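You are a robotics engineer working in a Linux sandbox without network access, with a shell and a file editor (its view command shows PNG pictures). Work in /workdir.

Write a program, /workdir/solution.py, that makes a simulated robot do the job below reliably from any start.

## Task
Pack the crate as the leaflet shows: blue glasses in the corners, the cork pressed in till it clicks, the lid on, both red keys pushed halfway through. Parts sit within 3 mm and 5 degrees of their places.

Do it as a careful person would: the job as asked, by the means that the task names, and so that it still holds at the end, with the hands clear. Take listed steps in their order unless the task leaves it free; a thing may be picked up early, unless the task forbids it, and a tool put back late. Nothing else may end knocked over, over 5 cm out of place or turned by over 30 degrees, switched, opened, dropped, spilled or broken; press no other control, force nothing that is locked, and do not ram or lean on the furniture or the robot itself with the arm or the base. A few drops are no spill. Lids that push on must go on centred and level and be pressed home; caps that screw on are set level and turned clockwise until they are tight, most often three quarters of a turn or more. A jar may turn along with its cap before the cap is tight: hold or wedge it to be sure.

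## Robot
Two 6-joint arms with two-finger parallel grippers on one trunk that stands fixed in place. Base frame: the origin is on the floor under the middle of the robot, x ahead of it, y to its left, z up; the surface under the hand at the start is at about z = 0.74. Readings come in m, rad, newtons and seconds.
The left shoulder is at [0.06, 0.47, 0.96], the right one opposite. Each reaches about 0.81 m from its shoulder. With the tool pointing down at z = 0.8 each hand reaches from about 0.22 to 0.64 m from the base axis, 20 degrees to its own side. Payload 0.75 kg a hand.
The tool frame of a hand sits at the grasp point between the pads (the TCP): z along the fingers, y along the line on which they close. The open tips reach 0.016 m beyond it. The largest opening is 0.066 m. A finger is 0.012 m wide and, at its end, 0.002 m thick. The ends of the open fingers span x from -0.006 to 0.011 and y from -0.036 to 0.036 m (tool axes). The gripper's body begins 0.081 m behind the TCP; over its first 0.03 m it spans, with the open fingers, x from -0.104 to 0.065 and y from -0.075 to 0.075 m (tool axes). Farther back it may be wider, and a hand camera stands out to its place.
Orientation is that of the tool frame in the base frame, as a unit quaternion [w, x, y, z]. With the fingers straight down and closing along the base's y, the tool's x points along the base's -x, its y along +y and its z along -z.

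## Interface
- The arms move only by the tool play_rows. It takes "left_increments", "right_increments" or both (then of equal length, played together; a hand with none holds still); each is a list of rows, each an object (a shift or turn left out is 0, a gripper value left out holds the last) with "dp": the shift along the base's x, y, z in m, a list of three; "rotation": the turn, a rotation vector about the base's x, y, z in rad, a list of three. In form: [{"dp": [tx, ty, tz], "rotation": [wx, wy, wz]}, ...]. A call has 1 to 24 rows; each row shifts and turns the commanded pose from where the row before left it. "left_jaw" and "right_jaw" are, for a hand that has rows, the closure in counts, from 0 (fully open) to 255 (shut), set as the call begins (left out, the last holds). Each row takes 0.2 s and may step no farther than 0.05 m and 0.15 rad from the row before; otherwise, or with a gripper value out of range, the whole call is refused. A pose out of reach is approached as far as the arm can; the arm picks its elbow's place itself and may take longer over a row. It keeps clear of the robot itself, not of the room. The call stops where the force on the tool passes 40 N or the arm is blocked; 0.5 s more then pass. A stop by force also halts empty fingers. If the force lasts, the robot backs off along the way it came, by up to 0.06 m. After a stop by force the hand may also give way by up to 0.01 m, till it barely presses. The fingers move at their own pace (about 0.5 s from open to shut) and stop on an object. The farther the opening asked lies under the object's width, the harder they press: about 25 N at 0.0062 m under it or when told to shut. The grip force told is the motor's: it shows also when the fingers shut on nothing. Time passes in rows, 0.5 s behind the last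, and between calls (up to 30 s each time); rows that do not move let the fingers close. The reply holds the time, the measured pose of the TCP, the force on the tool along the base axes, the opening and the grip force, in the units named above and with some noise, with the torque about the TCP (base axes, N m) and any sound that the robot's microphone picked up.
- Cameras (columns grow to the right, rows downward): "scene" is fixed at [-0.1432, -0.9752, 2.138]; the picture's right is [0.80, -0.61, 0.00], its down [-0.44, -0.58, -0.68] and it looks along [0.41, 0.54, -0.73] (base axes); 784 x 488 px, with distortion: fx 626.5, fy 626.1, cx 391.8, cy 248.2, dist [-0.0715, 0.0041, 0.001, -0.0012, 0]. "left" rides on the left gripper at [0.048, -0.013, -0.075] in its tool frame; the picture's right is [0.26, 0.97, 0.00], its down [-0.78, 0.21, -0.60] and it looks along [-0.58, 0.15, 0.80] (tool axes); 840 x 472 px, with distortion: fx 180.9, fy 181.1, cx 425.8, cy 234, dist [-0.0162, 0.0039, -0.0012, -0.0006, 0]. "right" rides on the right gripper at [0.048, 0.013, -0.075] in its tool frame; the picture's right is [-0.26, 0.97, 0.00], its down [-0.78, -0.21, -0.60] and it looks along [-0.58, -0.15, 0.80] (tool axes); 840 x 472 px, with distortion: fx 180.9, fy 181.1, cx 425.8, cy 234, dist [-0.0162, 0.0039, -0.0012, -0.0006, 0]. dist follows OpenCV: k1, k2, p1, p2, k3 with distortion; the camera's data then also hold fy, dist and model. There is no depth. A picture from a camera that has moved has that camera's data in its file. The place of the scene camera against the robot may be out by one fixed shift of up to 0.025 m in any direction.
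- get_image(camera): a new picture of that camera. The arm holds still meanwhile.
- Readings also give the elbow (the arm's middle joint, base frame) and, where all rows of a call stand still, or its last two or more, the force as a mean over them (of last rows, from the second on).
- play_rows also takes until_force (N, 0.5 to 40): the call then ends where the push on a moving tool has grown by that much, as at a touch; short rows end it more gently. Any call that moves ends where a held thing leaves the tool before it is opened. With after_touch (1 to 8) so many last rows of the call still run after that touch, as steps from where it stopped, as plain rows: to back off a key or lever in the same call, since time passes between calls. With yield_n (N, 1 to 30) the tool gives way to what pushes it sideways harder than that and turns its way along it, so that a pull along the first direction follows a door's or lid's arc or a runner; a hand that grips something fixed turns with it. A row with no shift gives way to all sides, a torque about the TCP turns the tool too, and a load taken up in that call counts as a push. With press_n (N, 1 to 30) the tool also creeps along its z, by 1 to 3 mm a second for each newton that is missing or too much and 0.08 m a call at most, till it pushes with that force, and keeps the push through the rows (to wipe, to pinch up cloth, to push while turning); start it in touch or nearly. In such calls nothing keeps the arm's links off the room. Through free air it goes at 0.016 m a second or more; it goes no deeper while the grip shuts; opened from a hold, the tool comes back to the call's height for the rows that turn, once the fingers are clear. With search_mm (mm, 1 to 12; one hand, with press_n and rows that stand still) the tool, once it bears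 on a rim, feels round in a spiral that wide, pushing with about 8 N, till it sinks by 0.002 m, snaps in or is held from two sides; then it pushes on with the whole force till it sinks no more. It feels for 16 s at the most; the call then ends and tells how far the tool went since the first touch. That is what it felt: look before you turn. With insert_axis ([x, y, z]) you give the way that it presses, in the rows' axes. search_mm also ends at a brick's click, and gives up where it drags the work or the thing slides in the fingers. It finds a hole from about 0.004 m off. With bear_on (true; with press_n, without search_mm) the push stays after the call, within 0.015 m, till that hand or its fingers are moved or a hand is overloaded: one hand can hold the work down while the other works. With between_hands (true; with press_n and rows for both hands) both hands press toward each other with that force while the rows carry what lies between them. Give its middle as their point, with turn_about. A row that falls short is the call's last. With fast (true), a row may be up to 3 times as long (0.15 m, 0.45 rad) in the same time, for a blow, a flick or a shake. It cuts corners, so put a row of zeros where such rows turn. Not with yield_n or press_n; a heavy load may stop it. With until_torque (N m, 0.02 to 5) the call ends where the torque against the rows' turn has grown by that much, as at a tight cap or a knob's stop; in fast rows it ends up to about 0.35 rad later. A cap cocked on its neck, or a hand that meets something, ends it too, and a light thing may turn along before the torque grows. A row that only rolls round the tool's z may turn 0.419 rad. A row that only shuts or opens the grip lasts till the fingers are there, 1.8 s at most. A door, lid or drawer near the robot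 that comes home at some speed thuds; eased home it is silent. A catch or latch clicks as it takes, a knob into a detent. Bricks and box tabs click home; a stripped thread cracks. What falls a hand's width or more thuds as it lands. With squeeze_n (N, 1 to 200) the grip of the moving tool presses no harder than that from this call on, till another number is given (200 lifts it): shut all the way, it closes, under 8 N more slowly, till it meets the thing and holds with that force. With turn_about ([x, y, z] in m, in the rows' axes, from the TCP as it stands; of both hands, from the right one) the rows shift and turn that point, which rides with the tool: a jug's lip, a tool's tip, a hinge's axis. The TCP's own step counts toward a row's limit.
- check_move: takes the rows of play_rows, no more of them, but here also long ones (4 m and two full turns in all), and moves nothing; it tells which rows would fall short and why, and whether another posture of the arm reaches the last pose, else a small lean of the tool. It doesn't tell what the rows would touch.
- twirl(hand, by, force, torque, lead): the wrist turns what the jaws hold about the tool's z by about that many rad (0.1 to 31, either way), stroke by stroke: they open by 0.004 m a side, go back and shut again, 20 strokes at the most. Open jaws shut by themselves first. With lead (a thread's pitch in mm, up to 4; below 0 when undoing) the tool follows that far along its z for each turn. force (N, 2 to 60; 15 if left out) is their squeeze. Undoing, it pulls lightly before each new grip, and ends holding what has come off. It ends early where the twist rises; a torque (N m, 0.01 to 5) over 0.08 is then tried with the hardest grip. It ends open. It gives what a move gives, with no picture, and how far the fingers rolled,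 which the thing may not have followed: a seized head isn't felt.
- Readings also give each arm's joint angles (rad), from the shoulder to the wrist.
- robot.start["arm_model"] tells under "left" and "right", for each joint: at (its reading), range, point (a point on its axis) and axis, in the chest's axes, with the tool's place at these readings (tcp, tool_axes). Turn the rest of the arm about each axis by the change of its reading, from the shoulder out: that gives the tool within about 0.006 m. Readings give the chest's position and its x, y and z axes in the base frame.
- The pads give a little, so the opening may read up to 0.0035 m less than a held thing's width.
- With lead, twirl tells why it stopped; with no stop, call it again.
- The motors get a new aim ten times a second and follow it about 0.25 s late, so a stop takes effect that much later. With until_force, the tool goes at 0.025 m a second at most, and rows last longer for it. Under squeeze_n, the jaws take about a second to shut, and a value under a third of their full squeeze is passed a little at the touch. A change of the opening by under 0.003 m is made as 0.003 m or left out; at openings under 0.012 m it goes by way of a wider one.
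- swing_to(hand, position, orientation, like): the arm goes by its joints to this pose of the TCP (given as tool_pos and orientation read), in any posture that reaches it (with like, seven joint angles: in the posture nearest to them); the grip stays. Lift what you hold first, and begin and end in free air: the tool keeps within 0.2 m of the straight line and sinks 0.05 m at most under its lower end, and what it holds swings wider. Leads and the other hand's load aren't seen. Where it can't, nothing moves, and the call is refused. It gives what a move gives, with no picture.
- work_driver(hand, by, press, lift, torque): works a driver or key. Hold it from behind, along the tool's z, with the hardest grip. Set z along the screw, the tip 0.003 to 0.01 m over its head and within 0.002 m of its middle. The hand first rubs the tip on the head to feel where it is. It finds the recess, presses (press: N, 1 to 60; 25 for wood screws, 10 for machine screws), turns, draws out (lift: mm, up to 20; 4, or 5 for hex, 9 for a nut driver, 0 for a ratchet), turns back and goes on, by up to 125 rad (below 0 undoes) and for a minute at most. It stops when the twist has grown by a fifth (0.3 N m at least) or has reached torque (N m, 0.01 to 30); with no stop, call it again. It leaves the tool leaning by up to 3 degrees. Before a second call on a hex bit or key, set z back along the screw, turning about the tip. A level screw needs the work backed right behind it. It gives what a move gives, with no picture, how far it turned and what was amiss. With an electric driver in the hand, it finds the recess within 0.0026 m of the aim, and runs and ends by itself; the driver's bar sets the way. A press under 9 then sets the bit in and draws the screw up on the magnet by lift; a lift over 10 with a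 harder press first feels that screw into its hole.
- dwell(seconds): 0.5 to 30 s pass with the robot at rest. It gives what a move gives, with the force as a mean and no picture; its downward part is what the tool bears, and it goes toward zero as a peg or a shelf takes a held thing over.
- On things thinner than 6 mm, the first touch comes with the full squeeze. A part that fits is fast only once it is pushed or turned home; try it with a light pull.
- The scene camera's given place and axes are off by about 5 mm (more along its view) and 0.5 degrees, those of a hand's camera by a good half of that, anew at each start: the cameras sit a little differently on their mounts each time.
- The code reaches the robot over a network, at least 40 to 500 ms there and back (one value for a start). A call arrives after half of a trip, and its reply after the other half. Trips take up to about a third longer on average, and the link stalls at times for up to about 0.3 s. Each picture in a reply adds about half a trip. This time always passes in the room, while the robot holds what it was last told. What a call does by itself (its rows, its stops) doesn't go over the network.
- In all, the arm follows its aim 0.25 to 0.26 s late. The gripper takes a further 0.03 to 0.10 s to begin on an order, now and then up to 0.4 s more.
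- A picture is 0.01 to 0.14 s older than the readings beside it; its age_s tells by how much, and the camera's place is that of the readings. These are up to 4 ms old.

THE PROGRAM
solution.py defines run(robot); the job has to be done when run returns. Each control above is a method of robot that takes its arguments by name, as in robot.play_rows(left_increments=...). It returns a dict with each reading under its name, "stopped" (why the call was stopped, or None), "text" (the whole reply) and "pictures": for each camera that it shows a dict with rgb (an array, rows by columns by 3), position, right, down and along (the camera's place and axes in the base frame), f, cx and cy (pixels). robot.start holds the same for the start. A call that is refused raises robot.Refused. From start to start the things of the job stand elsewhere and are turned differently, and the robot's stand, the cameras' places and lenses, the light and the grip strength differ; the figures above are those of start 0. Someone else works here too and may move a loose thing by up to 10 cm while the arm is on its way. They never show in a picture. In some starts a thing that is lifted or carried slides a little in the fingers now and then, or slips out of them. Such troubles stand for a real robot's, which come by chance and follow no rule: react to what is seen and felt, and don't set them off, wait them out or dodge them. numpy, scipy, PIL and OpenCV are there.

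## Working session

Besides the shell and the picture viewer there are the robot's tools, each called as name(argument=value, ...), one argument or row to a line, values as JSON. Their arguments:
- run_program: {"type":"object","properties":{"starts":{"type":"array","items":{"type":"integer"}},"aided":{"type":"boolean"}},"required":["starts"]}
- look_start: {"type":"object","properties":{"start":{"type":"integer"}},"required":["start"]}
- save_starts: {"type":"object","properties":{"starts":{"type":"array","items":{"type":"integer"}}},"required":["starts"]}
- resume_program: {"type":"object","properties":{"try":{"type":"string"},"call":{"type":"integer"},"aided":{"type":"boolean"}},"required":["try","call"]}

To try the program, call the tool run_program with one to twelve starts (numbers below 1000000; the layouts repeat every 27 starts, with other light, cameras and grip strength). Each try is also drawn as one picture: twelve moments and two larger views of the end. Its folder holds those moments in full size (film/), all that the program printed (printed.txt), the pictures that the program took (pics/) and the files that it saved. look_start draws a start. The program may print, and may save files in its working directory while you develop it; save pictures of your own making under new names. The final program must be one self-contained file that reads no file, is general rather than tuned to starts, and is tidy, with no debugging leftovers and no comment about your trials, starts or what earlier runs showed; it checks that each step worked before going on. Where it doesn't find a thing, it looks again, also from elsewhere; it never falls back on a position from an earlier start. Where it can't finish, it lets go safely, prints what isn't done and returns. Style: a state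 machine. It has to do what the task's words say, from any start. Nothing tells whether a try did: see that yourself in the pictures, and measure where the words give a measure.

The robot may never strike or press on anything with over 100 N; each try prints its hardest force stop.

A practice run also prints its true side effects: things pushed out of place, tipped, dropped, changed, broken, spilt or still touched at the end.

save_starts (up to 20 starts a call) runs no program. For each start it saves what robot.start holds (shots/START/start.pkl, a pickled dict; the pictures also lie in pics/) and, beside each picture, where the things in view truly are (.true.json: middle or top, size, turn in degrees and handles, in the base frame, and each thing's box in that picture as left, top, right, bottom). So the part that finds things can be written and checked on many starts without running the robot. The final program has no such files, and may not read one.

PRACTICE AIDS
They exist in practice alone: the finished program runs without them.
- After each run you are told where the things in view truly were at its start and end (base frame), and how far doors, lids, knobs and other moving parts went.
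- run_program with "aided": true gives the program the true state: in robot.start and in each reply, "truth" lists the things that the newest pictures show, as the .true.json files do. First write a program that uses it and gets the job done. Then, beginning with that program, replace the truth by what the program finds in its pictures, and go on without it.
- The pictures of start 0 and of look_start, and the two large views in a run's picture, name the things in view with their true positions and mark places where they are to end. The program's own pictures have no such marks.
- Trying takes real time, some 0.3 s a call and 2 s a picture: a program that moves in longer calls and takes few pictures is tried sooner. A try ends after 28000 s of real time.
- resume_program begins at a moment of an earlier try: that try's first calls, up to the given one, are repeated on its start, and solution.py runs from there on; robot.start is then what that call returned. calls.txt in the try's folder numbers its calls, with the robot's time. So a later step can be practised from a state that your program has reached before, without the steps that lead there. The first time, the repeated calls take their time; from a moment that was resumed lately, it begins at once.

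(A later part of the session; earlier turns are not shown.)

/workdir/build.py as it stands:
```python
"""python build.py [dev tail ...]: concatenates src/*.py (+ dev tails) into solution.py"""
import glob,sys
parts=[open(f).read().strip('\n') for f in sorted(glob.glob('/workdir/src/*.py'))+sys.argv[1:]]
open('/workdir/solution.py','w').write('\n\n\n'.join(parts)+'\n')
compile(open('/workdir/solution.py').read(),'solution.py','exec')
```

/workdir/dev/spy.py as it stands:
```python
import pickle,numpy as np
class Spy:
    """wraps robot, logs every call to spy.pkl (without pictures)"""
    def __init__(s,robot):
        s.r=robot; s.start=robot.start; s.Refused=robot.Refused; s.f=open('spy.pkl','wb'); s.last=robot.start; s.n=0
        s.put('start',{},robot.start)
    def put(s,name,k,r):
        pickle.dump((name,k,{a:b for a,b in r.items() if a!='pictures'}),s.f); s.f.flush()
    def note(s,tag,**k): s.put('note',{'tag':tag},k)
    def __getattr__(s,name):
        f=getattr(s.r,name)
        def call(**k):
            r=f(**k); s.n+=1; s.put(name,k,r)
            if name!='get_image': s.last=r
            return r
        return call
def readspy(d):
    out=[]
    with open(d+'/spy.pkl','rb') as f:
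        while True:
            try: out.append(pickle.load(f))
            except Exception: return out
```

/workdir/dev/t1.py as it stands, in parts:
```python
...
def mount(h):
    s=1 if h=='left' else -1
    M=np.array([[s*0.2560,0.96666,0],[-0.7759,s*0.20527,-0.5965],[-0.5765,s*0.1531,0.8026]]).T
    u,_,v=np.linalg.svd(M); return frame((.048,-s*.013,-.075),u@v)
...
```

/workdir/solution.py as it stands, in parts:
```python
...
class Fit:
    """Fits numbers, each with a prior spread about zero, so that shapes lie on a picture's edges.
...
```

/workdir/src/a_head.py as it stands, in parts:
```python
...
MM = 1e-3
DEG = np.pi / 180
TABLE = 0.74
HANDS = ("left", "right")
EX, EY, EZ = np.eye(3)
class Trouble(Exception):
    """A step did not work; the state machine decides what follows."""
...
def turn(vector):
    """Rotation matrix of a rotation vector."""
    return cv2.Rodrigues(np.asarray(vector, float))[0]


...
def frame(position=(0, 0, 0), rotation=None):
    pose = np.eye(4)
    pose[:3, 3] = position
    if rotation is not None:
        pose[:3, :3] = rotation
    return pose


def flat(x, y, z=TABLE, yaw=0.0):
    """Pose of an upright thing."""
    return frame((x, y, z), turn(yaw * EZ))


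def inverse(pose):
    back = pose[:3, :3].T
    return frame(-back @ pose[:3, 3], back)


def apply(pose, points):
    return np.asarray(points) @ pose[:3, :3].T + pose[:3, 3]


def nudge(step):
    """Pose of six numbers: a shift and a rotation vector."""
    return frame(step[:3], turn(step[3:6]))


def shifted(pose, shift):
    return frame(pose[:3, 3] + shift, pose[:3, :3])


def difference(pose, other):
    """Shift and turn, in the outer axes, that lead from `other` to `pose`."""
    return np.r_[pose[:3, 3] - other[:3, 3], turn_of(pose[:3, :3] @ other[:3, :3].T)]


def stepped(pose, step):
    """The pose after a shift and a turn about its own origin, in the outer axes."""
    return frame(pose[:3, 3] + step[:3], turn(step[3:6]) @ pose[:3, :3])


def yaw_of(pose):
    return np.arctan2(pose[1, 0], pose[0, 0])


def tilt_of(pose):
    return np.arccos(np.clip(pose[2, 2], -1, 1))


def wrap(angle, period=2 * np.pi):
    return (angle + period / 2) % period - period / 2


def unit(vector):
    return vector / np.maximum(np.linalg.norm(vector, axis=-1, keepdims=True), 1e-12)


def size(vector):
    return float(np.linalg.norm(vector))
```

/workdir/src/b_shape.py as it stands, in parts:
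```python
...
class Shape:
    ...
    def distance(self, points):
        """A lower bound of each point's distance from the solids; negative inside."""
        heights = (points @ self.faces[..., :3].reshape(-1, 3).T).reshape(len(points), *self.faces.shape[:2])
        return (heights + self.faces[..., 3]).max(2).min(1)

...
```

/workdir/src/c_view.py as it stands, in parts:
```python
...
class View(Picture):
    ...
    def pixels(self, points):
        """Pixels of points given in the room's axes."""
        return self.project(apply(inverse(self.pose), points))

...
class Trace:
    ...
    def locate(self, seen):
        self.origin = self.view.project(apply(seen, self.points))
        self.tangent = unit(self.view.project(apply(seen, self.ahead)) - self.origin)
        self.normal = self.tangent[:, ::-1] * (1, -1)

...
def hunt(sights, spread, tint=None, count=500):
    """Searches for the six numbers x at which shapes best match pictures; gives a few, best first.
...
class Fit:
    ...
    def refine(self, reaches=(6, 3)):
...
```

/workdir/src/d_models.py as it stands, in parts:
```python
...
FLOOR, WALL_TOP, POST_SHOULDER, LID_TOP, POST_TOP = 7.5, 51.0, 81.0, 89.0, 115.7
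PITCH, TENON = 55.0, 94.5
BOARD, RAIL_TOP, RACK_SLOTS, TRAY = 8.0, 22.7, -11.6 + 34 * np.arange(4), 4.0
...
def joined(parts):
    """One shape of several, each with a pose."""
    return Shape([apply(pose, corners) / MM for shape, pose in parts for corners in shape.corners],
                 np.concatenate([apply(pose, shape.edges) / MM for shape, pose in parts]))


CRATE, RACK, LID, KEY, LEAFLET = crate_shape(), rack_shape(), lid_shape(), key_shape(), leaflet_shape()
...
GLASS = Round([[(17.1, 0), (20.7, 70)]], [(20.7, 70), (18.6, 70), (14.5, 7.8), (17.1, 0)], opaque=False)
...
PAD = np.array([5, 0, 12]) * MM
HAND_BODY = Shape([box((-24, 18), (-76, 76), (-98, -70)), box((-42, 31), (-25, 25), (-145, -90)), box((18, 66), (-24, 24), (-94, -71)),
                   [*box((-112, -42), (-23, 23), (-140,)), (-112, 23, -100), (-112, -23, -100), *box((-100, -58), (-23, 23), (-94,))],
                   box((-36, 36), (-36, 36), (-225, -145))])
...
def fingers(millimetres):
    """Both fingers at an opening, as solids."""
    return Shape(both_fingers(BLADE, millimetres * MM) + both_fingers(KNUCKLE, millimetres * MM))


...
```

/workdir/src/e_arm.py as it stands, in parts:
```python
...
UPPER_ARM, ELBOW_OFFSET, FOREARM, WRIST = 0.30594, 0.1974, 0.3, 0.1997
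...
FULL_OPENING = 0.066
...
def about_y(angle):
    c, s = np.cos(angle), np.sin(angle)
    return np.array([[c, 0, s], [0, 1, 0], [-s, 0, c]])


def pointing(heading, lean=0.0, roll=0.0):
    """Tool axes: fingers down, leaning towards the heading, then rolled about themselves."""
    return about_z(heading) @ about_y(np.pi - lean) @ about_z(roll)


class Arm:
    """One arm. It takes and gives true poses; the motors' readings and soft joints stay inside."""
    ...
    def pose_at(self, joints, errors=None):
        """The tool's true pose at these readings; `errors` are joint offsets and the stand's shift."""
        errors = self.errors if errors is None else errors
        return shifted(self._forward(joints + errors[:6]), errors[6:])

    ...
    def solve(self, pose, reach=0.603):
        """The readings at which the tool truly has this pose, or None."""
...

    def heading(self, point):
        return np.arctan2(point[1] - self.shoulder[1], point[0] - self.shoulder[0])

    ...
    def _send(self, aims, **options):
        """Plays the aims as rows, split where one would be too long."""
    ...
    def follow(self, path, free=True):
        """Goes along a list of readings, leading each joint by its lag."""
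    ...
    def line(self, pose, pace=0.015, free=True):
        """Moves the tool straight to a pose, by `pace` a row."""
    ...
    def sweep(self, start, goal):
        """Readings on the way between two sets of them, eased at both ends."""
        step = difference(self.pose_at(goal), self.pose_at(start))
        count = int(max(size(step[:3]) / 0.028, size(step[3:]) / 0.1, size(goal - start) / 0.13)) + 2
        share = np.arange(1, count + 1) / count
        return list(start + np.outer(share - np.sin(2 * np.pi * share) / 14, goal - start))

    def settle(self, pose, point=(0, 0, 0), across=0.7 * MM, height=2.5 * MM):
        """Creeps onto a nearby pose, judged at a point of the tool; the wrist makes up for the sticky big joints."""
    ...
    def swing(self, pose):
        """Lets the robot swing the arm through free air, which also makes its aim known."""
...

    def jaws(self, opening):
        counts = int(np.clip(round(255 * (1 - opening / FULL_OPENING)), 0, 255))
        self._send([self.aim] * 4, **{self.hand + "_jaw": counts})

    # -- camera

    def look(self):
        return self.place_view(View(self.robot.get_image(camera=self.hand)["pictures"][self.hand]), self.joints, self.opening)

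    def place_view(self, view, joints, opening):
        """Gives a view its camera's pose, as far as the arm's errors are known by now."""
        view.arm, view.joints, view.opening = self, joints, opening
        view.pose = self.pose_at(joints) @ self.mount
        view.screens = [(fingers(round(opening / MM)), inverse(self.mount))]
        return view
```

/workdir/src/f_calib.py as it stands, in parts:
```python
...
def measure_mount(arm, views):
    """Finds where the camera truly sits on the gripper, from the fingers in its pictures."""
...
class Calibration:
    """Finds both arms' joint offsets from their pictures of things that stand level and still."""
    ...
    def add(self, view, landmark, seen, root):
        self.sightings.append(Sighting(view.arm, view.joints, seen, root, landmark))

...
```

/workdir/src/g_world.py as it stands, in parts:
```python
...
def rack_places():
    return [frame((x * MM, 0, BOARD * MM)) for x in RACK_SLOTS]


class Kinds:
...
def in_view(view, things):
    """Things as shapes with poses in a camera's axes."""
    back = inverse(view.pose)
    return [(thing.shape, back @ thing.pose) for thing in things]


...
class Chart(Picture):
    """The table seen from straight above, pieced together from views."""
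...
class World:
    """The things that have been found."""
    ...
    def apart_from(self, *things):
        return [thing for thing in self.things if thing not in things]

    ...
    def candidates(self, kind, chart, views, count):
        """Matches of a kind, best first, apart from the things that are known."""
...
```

```bash
cd /workdir && python - <<'E'
s=open('src/e_arm.py').read()
s=s.replace('''    def heading(self, point):''','''    def strain(self, pose):
        """How awkward a pose is: 0 for an easy one, infinite for one out of reach."""
        joints, stretch = self.solve(pose, 0.6), self.stretch(pose)
        if joints is None or stretch < 0.33 or joints[4] < 0.45:
            return np.inf
        excess = [(stretch - 0.56) / 0.025, (0.38 - stretch) / 0.05, (0.9 - joints[4]) / 0.4, (abs(joints[5]) - 1.6) / 1.0]
        return (np.clip(excess, 0, None) ** 2).sum()

    def heading(self, point):''')
s=s.replace('''    def jaws(self, opening):
        counts = int(np.clip(round(255 * (1 - opening / FULL_OPENING)), 0, 255))
        self._send([self.aim] * 4, **{self.hand + "_jaw": counts})
''','''    def jaws(self, opening):
        counts = int(np.clip(round(255 * (1 - opening / FULL_OPENING)), 0, 255))
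        self._send([self.aim] * 4, **{self.hand + "_jaw": counts})

    def press(self, force, rows):
        """Presses along the fingers, and gives what was heard; the aim is known again after the next swing."""
        self._send([self.aim] * rows, press_n=force)
        return self.reply["text"]
''')
open('src/e_arm.py','w').write(s)
E
cat > src/h_plan.py <<'E'
# ---------------------------------------------------------------- grasps and plans

CRUISE = TABLE + 0.13
Grasp = namedtuple("Grasp", "pose width opening cost twist")
Place = namedtuple("Place", "kind pose entry")
Plan = namedtuple("Plan", "cost arm thing grasp goal")


def grasps_at(points, headings, leans, width, opening, cost=0.0, twist=0.0, base=np.eye(4)):
    """Tool poses in a thing's axes. Lengths in mm, angles in degrees; shutting turns the thing by `twist`."""
    return [Grasp(base @ frame(np.array(point) * MM - axes @ PAD, axes), width * MM, opening * MM, cost + ((lean - 5) / 25) ** 2, twist * DEG)
            for point, heading, lean in product(points, headings, leans) for axes in [pointing((heading + twist) * DEG, lean * DEG)]]


def grasps_of(thing, rough=False):
    """The ways to hold a thing; rough ones only serve to move it somewhere handier."""
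    kind, all_round = thing.kind, range(0, 360, 15)
    if kind is Kinds.key:
        upright = abs(thing.pose[2, 2]) > 0.7
        if not rough:
            return grasps_at([(0, -15, 0)], (90, -90), range(-20, 50, 10), 12, 30) * upright
        base = np.eye(4) if upright else frame(rotation=about_y(-np.pi / 2))
        grasps = grasps_at([(0, 0, 0)], (0, 180), range(-40, 55, 5), 54, 66, 0.5, base=base)
        for twist in range(-45, 46, 15):
            grasps += grasps_at([(0, 0, 0)], (90, -90), range(0, 55, 5), 12 if upright else 16, 32 + abs(twist) / 3, (twist / 25) ** 2, twist, base)
        return grasps
    if kind is Kinds.crate:
        return grasps_at([(-85.5, 0, 39), (85.5, 0, 39)], (90, -90), range(0, 45, 10), 9, 28)
    if kind is Kinds.rack:
        return grasps_at([(x, 0, 17) for x in RACK_SLOTS], (90, -90), range(0, 35, 10), 16, 28)
    if kind is Kinds.lid:
        return grasps_at([(0, 0, 23)], (0, 180), range(0, 54, 4), 17.2, 40)
    if kind is Kinds.flask:
        return grasps_at([(0, 0, 52.5)], all_round, range(0, 25, 10), 24.8, 44)
    if kind is Kinds.cork:
        return grasps_at([(0, 0, 15)], all_round, range(0, 45 if rough else 5, 10), 24.8, 42)
    if kind.shape is GLASS:
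        return grasps_at([(0, 0, 58)], all_round, range(0, 45, 10), 40.2, 56)
    return grasps_at([(0, 0, 30)], (90, -90), range(-20, 45, 10), 3, 20)


def places_in_crate():
    """What goes where, in the leaflet's order. `entry` leads from a place to where the part is still free."""
    def place(kind, x, y, z, entry, yaw=0.0):
        return Place(kind, flat(x * MM, y * MM, z * MM, yaw), np.array(entry) * MM)

    over_walls = (0, 0, WALL_TOP - FLOOR + 4)
    return [[place(Kinds.slots_up, a * PITCH / 2, 0, FLOOR, over_walls) for a in (1, -1)],
            [place(Kinds.slots_down, 0, a * PITCH / 2, FLOOR, over_walls, np.pi / 2) for a in (-1, 1)],
            [place(Kinds.flask, 0, 0, FLOOR, over_walls)],
            [place(Kinds.cork, 0, 0, FLOOR + CORK_SEAT, (0, 0, 13))],
            [place(Kinds.blue, a * PITCH, b * PITCH, FLOOR, over_walls) for b, a in product((1, -1), repeat=2)],
            [place(Kinds.orange, a * PITCH, b * PITCH, FLOOR, over_walls) for a, b in ((0, 1), (1, 0), (-1, 0), (0, -1))],
            [place(Kinds.lid, 0, 0, POST_SHOULDER, (0, 0, POST_TOP - POST_SHOULDER + 5))],
            [place(Kinds.key, 0, a * TENON, LID_TOP + 8, (0, -a * 35, 1)) for a in (-1, 1)]]


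def alike(kind, pose):
    """The poses in which a thing fills the same place."""
    return [pose @ flat(0, 0, 0, yaw) for yaw in np.arange(0, 2 * np.pi - 1e-6, kind.period or 15 * DEG)]


def gap(shape, pose, other, other_pose, most):
    """The distance between two shapes, up to `most`."""
    between = inverse(pose) @ other_pose
    if size(apply(between, other.middle) - shape.middle) < shape.radius + other.radius + most:
        for solid, points in ((shape, apply(between, other.wire)), (other, apply(inverse(between), shape.wire))):
            points = points[((points > solid.low - most) & (points < solid.high + most)).all(1)]
            if len(points):
                most = min(most, solid.distance(points).min())
    return most


def clearance(tool, opening, things, most=8 * MM):
    """The room round a hand. Its body must keep farther off than its fingers."""
    for shape, spare in ((fingers(round(opening / MM)), 0), (HAND_BODY, 6 * MM)):
        most = min(most, apply(tool, shape.vertices)[:, 2].min() - TABLE - 2 * spare + 2 * MM)
        for thing in things:
            if most > 0:
                most = gap(shape, tool, thing.shape, thing.pose, most + spare) - spare
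    return most


def upward(tool):
    """The way up that keeps a thing midway between the fingers."""
    return unit(EZ - tool[2, 1] * tool[:3, 1])


def release_opening(grasp):
    return min(max(grasp.width + 7 * MM, 14 * MM), FULL_OPENING)


def held_pose(grasp):
    """The thing's pose in the tool's axes, once the fingers have shut."""
    axis = grasp.pose[:3, :3].T @ EZ if abs(grasp.pose[2, 1]) < 1e-6 else grasp.pose[:3, :3].T @ -EX
    return frame(PAD) @ frame(rotation=turn(grasp.twist * axis)) @ frame(-PAD) @ inverse(grasp.pose)


class Planner:
    """Picks the arm and the grasp by which a thing gets to one of several poses with the most ease and room."""

    def __init__(self, arms, world):
        self.arms, self.world = arms, world

    def station(self, arm, tool, opening, offsets, things):
        """The cost of being at a pose and at some offsets from it."""
        poses = [shifted(tool, offset) for offset in ((0, 0, 0), *offsets)]
        strain = max(arm.strain(pose) for pose in poses)
        room = min(clearance(pose, opening, things) for pose in poses) if np.isfinite(strain) else 0
        return strain + (8 * MM / room - 1) if room > 1.2 * MM else np.inf

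    def plan(self, thing, grasps, goals, entry=np.zeros(3), shunned=()):
        """`goals` are pairs of a pose and its own cost."""
        others = self.world.apart_from(thing)
        options = []
        for arm, grasp in product(self.arms, grasps):
            tool = thing.pose @ grasp.pose
            bound = grasp.cost + arm.strain(tool) + sum(2 for other, pose in shunned if other is arm and size(difference(pose, tool)[3:]) < 25 * DEG)
            if np.isfinite(bound):
                options.append((bound, arm, grasp, tool))
        best, known = None, {}
        for bound, arm, grasp, tool in sorted(options, key=lambda option: option[0]):
            if best and bound >= best.cost:
                break
            cost = bound - arm.strain(tool) + self.station(arm, tool, grasp.opening, [0.03 * upward(tool)], others)
            if np.isinf(cost) or gap(HAND_BODY, tool, thing.shape, thing.pose, 4 * MM) < 4 * MM:
                continue
            back = inverse(held_pose(grasp))
            for goal, extra in goals:
                end = goal @ back
                if best and cost + extra >= best.cost:
                    continue
                key = (arm, grasp.width, (end.round(3) + 0.0).tobytes())
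                if key not in known:
                    known[key] = self.station(arm, end, release_opening(grasp), [entry, entry + 0.02 * EZ], others)
                if cost + extra + known[key] < (best.cost if best else np.inf):
                    best = Plan(cost + extra + known[key], arm, thing, grasp, goal)
        return best


# ---------------------------------------------------------------- getting about


class Pilot:
    """Moves the hands over the things on the table, and takes pictures."""

    def __init__(self, arms, world):
        self.arms, self.world = arms, world

    def load(self, arm):
        return next((thing for thing in self.world.things if thing.parent is arm), None)

    def other(self, arm):
        return self.arms[self.arms[0] is arm]

    def parts(self, arm, pose):
        """The hand and its load as shapes, with the tool at a pose."""
        load = self.load(arm)
        return [(fingers(round(arm.opening / MM)), pose), (HAND_BODY, pose)] + ([(load.shape, pose @ load.local)] if load else [])

    def lowest(self, arm, pose):
        return min(apply(at, shape.vertices)[:, 2].min() for shape, at in self.parts(arm, pose))

    def room(self, arm, pose, most):
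        """The distance from a hand and its load to the other hand and the leaflet."""
        other = self.other(arm)
        around = self.parts(other, other.pose) + [(thing.shape, thing.pose) for thing in self.world.all(Kinds.leaflet)]
        return min(gap(*part, *obstacle, most) for part in self.parts(arm, pose) for obstacle in around)

    def raised(self, arm, pose, reach=0.596):
        """A pose lifted clear of everything on the table, and drawn in where that takes it out of reach."""
        pose = shifted(pose, max(CRUISE - self.lowest(arm, pose), 0) * EZ)
        outward = unit((apply(pose, -WRIST * EZ) - arm.shoulder) * (1, 1, 0))
        return shifted(pose, -1.1 * max(arm.stretch(pose) - reach, 0) * outward)

    def rise(self, arm):
        pose = self.raised(arm, arm.pose)
        if pose[2, 3] > arm.pose[2, 3] + 8 * MM:
            arm.line(pose, 0.02)

    def travel(self, arm, goal):
        """Goes up, and over to above the goal."""
        self.rise(arm)
        start, goal, routes = arm.pose, self.raised(arm, goal), []
        for via in ([], [start], [goal], [start, goal]):
            stops = [arm.solve(pose, 0.605) for pose in [self.raised(arm, pose, 0.48) for pose in via] + [goal]]
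            if any(joints is None for joints in stops):
                continue
            path = [joints for a, b in zip([arm.joints] + stops, stops) for joints in arm.sweep(a, b)]
            lifted = [arm.solve(self.raised(arm, arm.pose_at(joints), 0.6), 0.605) for joints in path]
            path = [old if new is None or size(new - old) > 0.5 else new for old, new in zip(path, lifted)]
            routes.append((min(self.room(arm, arm.pose_at(joints), 15 * MM) for joints in path), path))
            if routes[-1][0] >= min(15 * MM, self.room(arm, start, 15 * MM), self.room(arm, goal, 15 * MM)) - 1 * MM:
                break
        room, path = max(routes, key=lambda route: route[0], default=(0, None))
        if room <= 0:
            raise Trouble(f"there is no free way for the {arm.hand} hand")
        arm.follow(path)

    def home(self, arm):
        return frame((0.39, 0.45 * arm.side, 0.98), pointing(0, 10 * DEG))

    def park(self, arm):
        if size(difference(self.home(arm), arm.pose)[:3]) > 0.03:
            self.travel(arm, self.home(arm))

    def viewpoint(self, arm, target, distance, turned=0.0, roll=0.0, aside=0.0):
        """A pose from which the camera sees a point, as steeply and from as near that distance as may be."""
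        best = None
        for lean, factor, extra in product(np.arange(10, 55, 5) * DEG, (1, 1.13, 1.27, 1.42, 1.6), (0, -0.3, 0.3)):
            axes = pointing(arm.heading(target) + turned + extra, lean, roll)
            pose = frame(target - axes @ (arm.mount[:3, 3] + factor * distance * unit(np.array([-0.1, np.tan(aside), 1]))), axes)
            cost = lean / (15 * DEG) + 6 * (factor - 1) + 2 * abs(extra) + 0.5 * arm.strain(pose)
            if cost < (best[0] if best else np.inf) and self.lowest(arm, pose) > CRUISE and self.room(arm, pose, 0.03) >= 0.03:
                best = cost, pose
        return best and best[1]

    def look(self, arm):
        view, other = arm.look(), self.other(arm)
        view.screens += [(shape, inverse(view.pose) @ pose) for shape, pose in self.parts(other, other.pose)[:2]]
        return view

    def look_at(self, arm, target, distance, *angles):
        """A list of one view of a point, or of none if no pose gives one."""
        pose = self.viewpoint(arm, np.array(target), distance, *angles)
        if pose is None:
            return []
        self.travel(arm, pose)
        return [self.look(arm)]
E
sed -i 's/^PITCH, TENON = 55.0, 94.5/PITCH, TENON, CORK_SEAT = 55.0, 94.5, 49.2/' src/d_models.py
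cat > src/i_job.py <<'E'
# ---------------------------------------------------------------- the job

WORK_SPOT = flat(0.31, 0.0)
WANTED = {Kinds.lid: 1, Kinds.blue: 4, Kinds.orange: 4, Kinds.flask: 1, Kinds.key: 2, Kinds.cork: 1}
TIGHT = (Kinds.slots_up, Kinds.slots_down, Kinds.lid)


def levelled(pose, height=TABLE):
    return flat(*pose[:2, 3], height, yaw_of(pose))


def nearest_alike(kind, pose, like):
    """Of the poses that fill a place, the one turned most nearly like another."""
    angle = yaw_of(inverse(pose) @ like)
    return pose @ flat(0, 0, 0, angle - wrap(angle, kind.period) if kind.period else angle)


class Job:
    """The state machine. Each state is a method that returns the next one."""

    def __init__(self, robot):
        self.robot, self.arms = robot, [Arm(robot, hand) for hand in HANDS]
        self.world = World()
        self.pilot, self.planner = Pilot(self.arms, self.world), Planner(self.arms, self.world)
        self.calibration = Calibration(self.arms)
        self.open_places = [place for step in places_in_crate() for place in step]
        self.packed = []
        self.plan = self.place = self.crate = None
        self.troubles = 0

    def note(self, *words):
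        print(*words)

    def run(self, state=None):
        state = state or self.survey
        while state:
            try:
                state = state()
            except Trouble as trouble:
                self.note("trouble:", trouble)
                self.troubles += 1
                state = self.recover if self.troubles < 4 else None

    # -- finding things

    def survey(self):
        views = []
        for arm in self.arms:
            arm.swing(self.pilot.home(arm))
        for arm in self.arms:
            own = []
            for x, y in ((0.6, 0.38), (0.33, 0.34), (0.33, 0.06), (0.55, 0.05)):
                own += self.pilot.look_at(arm, (x, y * arm.side, TABLE), 0.28)
            measure_mount(arm, own)
            own = [arm.place_view(view, view.joints, view.opening) for view in own]
            views += own + self.calibrate(arm, own)
            self.pilot.park(arm)
        views = [view.arm.place_view(view, view.joints, view.opening) for view in views]
        self.crate = self.world.add(Kinds.crate, self.calibration.landmarks[0])
        chart = Chart(views)
        rack = self.world.add(Kinds.rack, levelled(self.world.candidates(Kinds.full_rack, chart, views, 8)[0].pose))
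        for kind, pose in zip([Kinds.slots_up] * 2 + [Kinds.slots_down] * 2, rack_places()):
            self.world.add(kind, pose, rack)
        self.find_leaflet(views)
        for kind in WANTED:
            self.find(kind, chart, views)
        return self.make_room

    def calibrate(self, arm, views):
        """Finds the crate, and from views all round it the arm's errors."""
        rough = np.r_[[8 * MM] * 3, 3 * DEG, 3 * DEG, 6 * DEG]
        matches = []
        for seed in Chart(views).seeds(Kinds.crate, np.eye(4), (), 6):
            view = min(views, key=lambda view: size(view.pixels(seed[:3, 3]) - view.centre * (1, 0.55)))
            matches.append((self.world.match(Kinds.crate, seed, [view], rough, ()), view))
        match, view = max(matches, key=lambda pair: pair[0].support)
        self.note("crate", arm.hand, [round(m.support, 2) for m, _ in matches])
        if not self.calibration.landmarks:
            self.calibration.landmark(nearest_alike(Kinds.crate, levelled(match.pose), np.eye(4)))
        self.sight(view, 0, nearest_alike(Kinds.crate, match.pose, self.calibration.landmarks[0]), 0.3)
        return self.tour(arm, 0, ((35, -30, 0), (35, 60, 20), (-35, 30, 0), (-35, -70, -20)))

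    def sight(self, view, landmark, pose, doubt):
        seen, root, fit = self.calibration.locate(view, CRATE, pose, doubt * np.r_[[5 * MM] * 3, [1.5 * DEG] * 3])
        if fit.support > 0.66:
            self.calibration.add(view, landmark, seen, root)
            misses = self.calibration.solve()
            self.note("sight", round(fit.support, 2), fit.x[:3] / MM, fit.x[3:] / DEG, misses.round(1))

    def tour(self, arm, landmark, angles):
        views = []
        for angle in angles:
            pose = self.calibration.landmarks[landmark]
            for view in self.pilot.look_at(arm, pose[:3, 3] + 0.04 * EZ, 0.22, *np.array(angle) * DEG):
                self.sight(view, landmark, pose, 1.0)
                views.append(view)
        return views

    def find_leaflet(self, views):
        spread = np.array([25 * MM, 35 * MM, 1 * MM, 0.2 * DEG, 1 * DEG, 4 * DEG])
        seeds = [shifted(self.crate.pose, (0.2, y, 0)) for y in (-0.1, 0, 0.07, 0.14, 0.21)]
        match = max((self.world.match(Kinds.leaflet, flat(*seed[:2, 3]), views, spread, self.world.things, 6) for seed in seeds), key=lambda m: m.support)
        self.note("leaflet", round(match.support, 2), match.pose[:3, 3])
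        if match.support > 0.5:
            self.world.add(Kinds.leaflet, match.pose)

    def find(self, kind, chart, views):
        """Enters as many things of a kind as are still missing and show in the views."""
        missing = WANTED[kind] - len(self.world.all(kind))
        for match in self.world.candidates(kind, chart, views, missing + 3) if missing else ():
            middle = apply(match.pose, kind.shape.middle)
            known = [thing for thing in self.world.things if thing.kind in WANTED]
            if (match.support > 0.48 and match.tint > 0.55 and len(self.world.all(kind)) < WANTED[kind]
                    and all(thing.shape.distance(apply(inverse(thing.pose), [middle]))[0] > 3 * MM for thing in known)):
                self.world.add(kind, match.pose)
                self.note("found", kind.name, round(match.support, 2), round(match.tint, 2), middle / MM, round(tilt_of(match.pose) / DEG))

    def track(self, thing, views, doubt=1.0):
        """Brings a thing's pose up to date; tells whether it is still there."""
        kind = thing.kind
        spread = doubt * np.array([3 * MM, 3 * MM, 1.5 * MM, kind.wobble / 2, kind.wobble / 2, 2 * DEG if kind.period else 0.1 * DEG])
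        match = self.world.match(kind, thing.pose, views, spread, self.world.apart_from(thing))
        step = difference(match.pose, thing.pose)
        self.note("  track", kind.name, round(match.support, 2), round(match.tint, 2), match.count, step[:3] / MM, step[3:] / DEG)
        if match.support < 0.42 or match.tint < 0.45:
            return False
        thing.put(match.pose, thing.parent)
        return True

    def compare(self, thing, views, pivot, spread):
        """Fits a thing and the crate at once; gives the crate's pose as the first view has it, and the supports."""
        loose = [other for other in self.packed if other.kind not in TIGHT and other is not thing]
        whole = joined([(CRATE, np.eye(4))] + [(other.shape, other.local) for other in self.packed if other.kind in TIGHT and other is not thing])
        centre, pose, crate = frame(self.crate.middle), thing.pose, self.crate.pose
        shift = np.array([2 * MM, 2 * MM, 1.5 * MM, 0.4 * DEG, 0.4 * DEG, 0.7 * DEG])
        hiding = [in_view(view, loose) for view in views]

        def scene(x):
            mine, its = pivot @ nudge(x[:6]) @ inverse(pivot) @ pose, centre @ nudge(x[6:12]) @ inverse(centre) @ crate
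            parts = []
            for k, view in enumerate(views):
                back = inverse(centre @ nudge(x[12:] * k) @ inverse(centre) @ view.pose)
                a, b = (thing.shape, back @ mine), (whole, back @ its)
                parts += [(view, *a, [b] + hiding[k]), (view, *b, [a] + hiding[k])]
            return parts

        start = np.zeros(18)
        first = scene(start)
        mine = [(view, shape, seen @ inverse(pose) @ pivot, inverse(pivot) @ pose, others) for view, shape, seen, others in first[::2]]
        its = [(view, shape, seen @ inverse(crate) @ centre, inverse(centre) @ crate, others) for view, shape, seen, others in first[1::2]]
        starts = [np.r_[a, b, np.zeros(6)] for a, b in zip(hunt(mine, spread, thing.kind.tint, 300)[[0, 6]], hunt(its, shift, None, 200)[[0, 4]])]
        spreads = np.r_[1.5 * spread, 1.5 * shift, shift]
        fit = max((Fit(scene, spreads, x).refine((3, 2)) for x in starts + [start]), key=lambda fit: sum(fit.supports)).refine((2,))
        thing.put(pivot @ nudge(fit.x[:6]) @ inverse(pivot) @ pose, thing.parent)
        self.note("  compare", np.round(fit.supports, 2), [t.count for t in fit.traces], fit.x[:3] / MM, fit.x[3:6] / DEG, "|", fit.x[6:9] / MM, fit.x[9:12] / DEG)
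        return centre @ nudge(fit.x[6:12]) @ inverse(centre) @ crate, fit.supports

    # -- making room

    def in_the_way(self, pose, shape):
        """Whether a thing at a pose would meet the crate on its way to the work spot, or lie too near it there."""
        step = difference(WORK_SPOT, self.crate.pose)
        near = [gap(CRATE, stepped(self.crate.pose, step * share), shape, pose, 0.06) for share in np.linspace(0, 1, 6)]
        return near[-1] < 0.05 or min(near[1:]) < min(0.025, near[0] - 3 * MM)

    def spots(self, thing, rests):
        """Free places on the near table at which to put a thing down, each with a cost."""
        goals = []
        for x, y in product((0.27, 0.33, 0.39), (0.2, 0.26, 0.32, -0.2, -0.26, -0.32)):
            room = min(other.shape.distance(apply(inverse(other.pose), [(x, y, TABLE + 5 * MM)]))[0] for other in self.world.apart_from(thing))
            if room > thing.shape.radius + 0.03 and not self.in_the_way(flat(x, y) @ rests[0], thing.shape):
                yaws = np.arange(0, 2 * np.pi, 30 * DEG)
                goals += [(flat(x, y, yaw=yaw) @ rest, 0.1 / room + 2 * size(thing.middle[:2] - (x, y))) for yaw in yaws for rest in rests]
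        return sorted(goals, key=lambda goal: goal[1])

    def plan_shift(self, thing):
        """Plans to put a thing somewhere handy: upright if that can be done, else as it lies."""
        grasps, upright = grasps_of(thing, True), thing.kind.rests[0]
        choices = [[upright]]
        if abs(thing.pose[2, 2]) < 0.7:
            choices = [[upright, upright @ frame(rotation=about_y(np.pi))], thing.kind.rests[1:]]
        for rests in choices:
            self.plan = self.planner.plan(thing, grasps, self.spots(thing, rests))
            if self.plan:
                self.place = None
                return self.fetch
        raise Trouble(f"the {thing.kind.name} is out of reach")

    def make_room(self):
        if size(difference(WORK_SPOT, self.crate.pose)[:2]) < 0.025:
            for arm in self.arms:
                self.pilot.park(self.pilot.other(arm))
                landmark = self.calibration.landmark(self.crate.pose) if arm is self.arms[0] else landmark
                self.tour(arm, landmark, ((0, 0, 0), (30, 50, 0)))
                self.crate.put(self.calibration.landmarks[landmark])
            return self.choose
        for thing in self.world.all(Kinds.key, Kinds.cork, Kinds.flask):
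            if self.in_the_way(thing.pose, thing.shape):
                return self.plan_shift(thing)
        self.drag(self.crate, WORK_SPOT)
        return self.make_room

    def drag(self, thing, goal):
        """Slides the crate or the rack over the table."""
        plan = self.planner.plan(thing, grasps_of(thing), [(goal, 0)])
        if not plan:
            raise Trouble(f"the {thing.kind.name} is out of reach")
        arm = plan.arm
        self.take(plan)
        arm.line(shifted(goal @ inverse(thing.local), 1 * MM * EZ), 0.008, free=False)
        thing.put(levelled(thing.pose))
        self.let_go(arm, plan.grasp)
        self.pilot.rise(arm)
        views = self.pilot.look_at(arm, thing.middle, 0.24)
        if not self.track(thing, views, 4):
            raise Trouble(f"the {thing.kind.name} is not where it was put")
        thing.put(levelled(thing.pose))

    # -- picking and placing

    def choose(self):
        if size(difference(WORK_SPOT, self.crate.pose)[:2]) > 0.025:
            return self.make_room
        if not self.open_places:
            return self.finish
        self.place = place = self.open_places[0]
        things = [thing for thing in self.world.all(place.kind) if thing not in self.packed]
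        if not things:
            raise Trouble(f"no {place.kind.name} is known")
        goals = [(pose, 0) for pose in alike(place.kind, self.crate.pose @ place.pose)]
        entry = self.crate.pose[:3, :3] @ place.entry
        things.sort(key=lambda thing: min(size(thing.middle - arm.shoulder) for arm in self.arms))
        for thing in things:
            self.plan = self.planner.plan(thing, grasps_of(thing), goals, entry)
            if self.plan:
                return self.fetch
        rack = things[0].parent
        if rack and rack.kind is Kinds.rack:
            arm = min(self.arms, key=lambda arm: size(rack.middle - arm.shoulder))
            self.drag(rack, shifted(rack.pose, 0.04 * unit((arm.shoulder - rack.middle) * (1, 1, 0))))
            return self.choose
        return self.plan_shift(things[0])

    def take(self, plan):
        """Comes down on a thing, looking twice, and shuts the fingers on it."""
        arm, thing, grasp = plan.arm, plan.thing, plan.grasp
        tool = thing.pose @ grasp.pose
        self.note("take", thing.kind.name, arm.hand, round(plan.cost, 1), thing.middle / MM, "lean", round(np.arccos(-tool[2, 2]) / DEG), "stretch", round(arm.stretch(tool), 3))
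        self.pilot.park(self.pilot.other(arm))
        self.pilot.travel(arm, tool)
        arm.jaws(grasp.opening)
        views = [self.pilot.look(arm)]
        if not self.track(thing, views):
            raise Trouble(f"the {thing.kind.name} is not where it was")
        arm.line(shifted(thing.pose @ grasp.pose, 0.03 * upward(tool)))
        views.append(self.pilot.look(arm))
        if not self.track(thing, views, 0.6):
            raise Trouble(f"the {thing.kind.name} is not where it was")
        tool = thing.pose @ grasp.pose
        arm.line(tool, 0.008)
        arm.settle(tool, PAD, 1.2 * MM, 1.5 * MM)
        miss = difference(inverse(arm.pose) @ tool @ frame(PAD), frame(PAD))
        arm.jaws(0)
        self.note("  shut", miss[:3] / MM, miss[3:] / DEG, "opening", arm.opening / MM)
        if not -4 * MM < arm.opening - grasp.width < 2.5 * MM:
            arm.jaws(grasp.opening)
            raise Trouble(f"the fingers missed the {thing.kind.name}")
        thing.local, thing.parent = frame(PAD) @ nudge(miss * (1, 0, 1, 0, 1, 0)) @ frame(-PAD) @ held_pose(grasp), arm

    def fetch(self):
        arm = self.plan.arm
        self.take(self.plan)
        arm.line(shifted(arm.pose, 0.025 * EZ), 0.008)
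        return self.insert if self.place else self.put_down

    def let_go(self, arm, grasp):
        arm.jaws(release_opening(grasp))
        arm.line(shifted(arm.pose, 0.03 * upward(arm.pose)), 0.008)

    def put_down(self):
        arm, thing, goal = self.plan.arm, self.plan.thing, self.plan.goal
        self.pilot.travel(arm, goal @ inverse(thing.local))
        arm.line(shifted(goal @ inverse(thing.local), 0.015 * EZ))
        arm.line(goal @ inverse(thing.local), 0.004, free=False)
        self.note("  down", difference(goal, thing.pose)[:3] / MM, arm.opening / MM)
        thing.put(goal)
        self.let_go(arm, self.plan.grasp)
        if not self.track(thing, [self.pilot.look(arm)], 1.5):
            raise Trouble(f"the {thing.kind.name} is not where it was put")
        return self.choose

    def seat(self, crate, thing):
        """Where a thing is to end, with the crate at a pose."""
        pose = self.place.pose
        if thing.kind is Kinds.cork:
            pose = flat(*self.world.one(Kinds.flask).local[:2, 3], pose[2, 3])
        return nearest_alike(thing.kind, crate @ pose, self.plan.goal)

    def watch(self, arm, thing):
        """The other hand's view of the crate from its side, where the holding hand's own does not do."""
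        other = self.pilot.other(arm)
        if thing.kind is not Kinds.lid:
            return []
        target = self.crate.pose[:3, 3] + 0.09 * EZ
        axes = pointing(0, 15 * DEG)
        pose = frame(target - axes @ (other.mount[:3, 3] + 0.3 * unit(np.array([-0.15, -other.side * 1.35, 1]))), axes)
        if size(difference(pose, other.pose)[:3]) > 0.02:
            self.pilot.travel(other, pose)
        return [self.pilot.look(other)]

    def insert(self):
        arm, thing, place = self.plan.arm, self.plan.thing, self.place
        crate, entry = self.crate.pose, self.crate.pose[:3, :3] @ place.entry
        loose = np.array([2.5 * MM, 0.4 * MM, 2.5 * MM, 0.8 * DEG, 3 * DEG, 0.8 * DEG])
        self.pilot.travel(arm, shifted(self.seat(crate, thing), entry + 0.015 * EZ) @ inverse(thing.local))
        for attempt in range(4):
            if abs(arm.opening - self.plan.grasp.width) > 4 * MM:
                raise Trouble(f"the {thing.kind.name} has slipped from the fingers")
            crate, supports = self.compare(thing, [self.pilot.look(arm)] + self.watch(arm, thing), arm.pose @ frame(PAD), loose / (1 + bool(attempt)))
            tool = shifted(self.seat(crate, thing), entry) @ inverse(thing.local)
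            miss = size(difference(tool, arm.pose)[:3])
            if miss > 4 * MM:
                arm.line(tool, 0.012)
            arm.settle(tool, thing.local[:3, 3])
            self.note("  hover", difference(tool @ thing.local, thing.pose) / np.repeat([MM, DEG], 3))
            if attempt and miss < 4 * MM:
                break
        tool = self.seat(crate, thing) @ inverse(thing.local)
        arm.line(shifted(tool, -1.0 * MM * EZ * (thing.kind is not Kinds.key)), 0.004, free=False)
        self.note("  seated", difference(tool @ thing.local, thing.pose) / np.repeat([MM, DEG], 3), arm.force, arm.opening / MM)
        if thing.kind is Kinds.cork:
            text = arm.press(28, 14)
            self.note("  pressed", difference(tool @ thing.local, thing.pose) / np.repeat([MM, DEG], 3), arm.force, text[:300])
        thing.put(self.seat(self.crate.pose, thing), self.crate)
        self.let_go(arm, self.plan.grasp)
        if thing.kind is Kinds.cork:
            self.pilot.rise(arm)
            arm.swing(self.pilot.raised(arm, arm.pose))
        return self.check

    def check(self):
        arm, thing = self.plan.arm, self.plan.thing
        spread = np.array([1.5 * MM] * 3 + [1 * DEG] * 3)
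        crate, supports = self.compare(thing, [self.pilot.look(arm)] + self.watch(arm, thing), frame(thing.middle), spread)
        miss = difference(thing.pose, self.seat(crate, thing))
        self.note("  check", miss / np.repeat([MM, DEG], 3))
        thing.local = inverse(crate) @ (self.seat(crate, thing) if thing.kind in TIGHT else thing.pose)
        self.crate.put(levelled(crate))
        self.packed.append(thing)
        self.open_places.pop(0)
        return self.choose

    def recover(self):
        return None

    def finish(self):
        for arm in self.arms:
            self.pilot.park(arm)
        return None


def run(robot):
    Job(robot).run()
E
cat > dev/x2.py <<'E'
import sys,time,pickle,traceback,os; sys.path.insert(0,'/workdir/dev')
from spy import Spy
np.set_printoptions(precision=1,suppress=True,linewidth=200)
def run(robot):
    robot=Spy(robot); log=open('log.txt','w'); job=Job(robot)
    def note(*w): print('%4d %3d %5.0f %4.0f'%(robot.n,robot.pics,robot.last['time'],time.process_time()),*w,file=log,flush=True)
    job.note=note
    try: job.run()
    except Exception: note(traceback.format_exc())
    note('END')
E
python - <<'E'
s=open('/workdir/dev/spy.py').read()
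s=s.replace("s.n=0\n","s.n=0; s.pics=0\n").replace("s.n+=1;","s.n+=1; s.pics+=name=='get_image';")
open('/workdir/dev/spy.py','w').write(s)
E
python build.py dev/x2.py
```

```text
(no output)
```

run_program(
  starts=[0,5],
)

```text
start 0: the program ran to its end; ended at 523 s after 274 calls; force stops 0; side effects: none; picture: runs/009_start0/film.png
truly, at the start (base frame, m): plywood crate middle [0.461, 0.06, 0.798], turned -91.0 degrees; crate lid middle [0.728, -0.242, 0.757], turned -106.0 degrees; card divider middle [0.526, 0.318, 0.769], turned -92.0 degrees; card divider middle [0.56, 0.317, 0.769], turned -92.0 degrees; card divider middle [0.594, 0.316, 0.769], turned -92.0 degrees; card divider middle [0.628, 0.315, 0.769], turned -92.0 degrees; green flask middle [0.445, 0.394, 0.777], turned 161.0 degrees; red lid key middle [0.481, 0.268, 0.756], turned -78.0 degrees; red lid key middle [0.609, 0.089, 0.748], turned 15.0 degrees; blue cordial glass middle [0.548, -0.149, 0.779], turned 80.0 degrees; blue cordial glass middle [0.536, -0.214, 0.779], turned 80.0 degrees; blue cordial glass middle [0.524, -0.279, 0.779], turned 80.0 degrees; blue cordial glass middle [0.512, -0.344, 0.779], turned 80.0 degrees; orange cordial glass middle [0.483, -0.137, 0.779], turned 80.0 degrees; orange cordial glass middle [0.471, -0.202, 0.779], turned 80.0 degrees; orange cordial glass middle [0.459, -0.267, 0.779], turned 80.0 degrees
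truly, at the end (base frame, m): plywood crate middle [0.315, -0.034, 0.798], turned -91.0 degrees; crate lid middle [0.728, -0.242, 0.757], turned -106.0 degrees; card divider middle [0.372, -0.04, 0.772], turned -88.0 degrees; card divider middle [0.288, -0.034, 0.769], turned -91.0 degrees; card divider middle [0.554, 0.22, 0.759], turned -83.0 degrees; card divider middle [0.315, -0.006, 0.783], turned 0.0 degrees; green flask middle [0.327, -0.209, 0.769], turned -27.0 degrees; red lid key middle [0.609, 0.089, 0.748], turned 15.0 degrees; blue cordial glass middle [0.548, -0.149, 0.779], turned 80.0 degrees; blue cordial glass middle [0.536, -0.214, 0.779], turned 80.0 degrees; blue cordial glass middle [0.524, -0.279, 0.779], turned 80.0 degrees; blue cordial glass middle [0.512, -0.344, 0.779], turned 80.0 degrees; orange cordial glass middle [0.483, -0.137, 0.779], turned 80.0 degrees; orange cordial glass middle [0.471, -0.202, 0.779], turned 80.0 degrees; orange cordial glass middle [0.459, -0.267, 0.779], turned 80.0 degrees; orange cordial glass middle [0.447, -0.332, 0.779], turned 80.0 degrees

start 5: the program ran to its end; ended at 410 s after 212 calls; force stops 1, the hardest at 40 N; side effects: cordial flask is still touched; picture: runs/009_start5/film.png
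truly, at the start (base frame, m): plywood crate middle [0.491, 0.024, 0.798], turned -87.0 degrees; crate lid middle [0.702, -0.256, 0.757], turned -89.0 degrees; card divider middle [0.528, 0.31, 0.769], turned -90.0 degrees; card divider middle [0.562, 0.31, 0.769], turned -90.0 degrees; card divider middle [0.596, 0.31, 0.769], turned -90.0 degrees; card divider middle [0.63, 0.31, 0.769], turned -90.0 degrees; green flask middle [0.449, 0.356, 0.777], turned 20.0 degrees; red lid key middle [0.372, 0.189, 0.748], turned 104.0 degrees; red lid key middle [0.63, 0.138, 0.748], turned 77.0 degrees; blue cordial glass middle [0.53, -0.153, 0.779], turned 94.0 degrees; blue cordial glass middle [0.535, -0.219, 0.779], turned 94.0 degrees; blue cordial glass middle [0.54, -0.285, 0.779], turned 94.0 degrees; blue cordial glass middle [0.545, -0.351, 0.779], turned 94.0 degrees; orange cordial glass middle [0.465, -0.158, 0.779], turned 94.0 degrees; orange cordial glass middle [0.469, -0.224, 0.779], turned 94.0 degrees; orange cordial glass middle [0.474, -0.29, 0.779], turned 94.0 degrees
truly, at the end (base frame, m): plywood crate middle [0.309, -0.019, 0.798], turned -93.0 degrees; crate lid middle [0.702, -0.256, 0.757], turned -89.0 degrees; card divider middle [0.337, -0.02, 0.769], turned -93.0 degrees; card divider middle [0.284, -0.022, 0.772], turned -88.0 degrees; card divider middle [0.314, -0.03, 0.788], turned -14.0 degrees; card divider middle [0.311, 0.008, 0.786], turned -3.0 degrees; green flask middle [0.306, -0.021, 0.818], turned -116.0 degrees; red lid key middle [0.372, 0.189, 0.748], turned 104.0 degrees; red lid key middle [0.63, 0.138, 0.748], turned 77.0 degrees; blue cordial glass middle [0.53, -0.153, 0.779], turned 94.0 degrees; blue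 cordial glass middle [0.535, -0.219, 0.779], turned 94.0 degrees; blue cordial glass middle [0.54, -0.285, 0.779], turned 94.0 degrees; blue cordial glass middle [0.545, -0.351, 0.779], turned 94.0 degrees; orange cordial glass middle [0.465, -0.158, 0.779], turned 94.0 degrees; orange cordial glass middle [0.469, -0.224, 0.779], turned 94.0 degrees; orange cordial glass middle [0.474, -0.29, 0.779], turned 94.0 degrees
```

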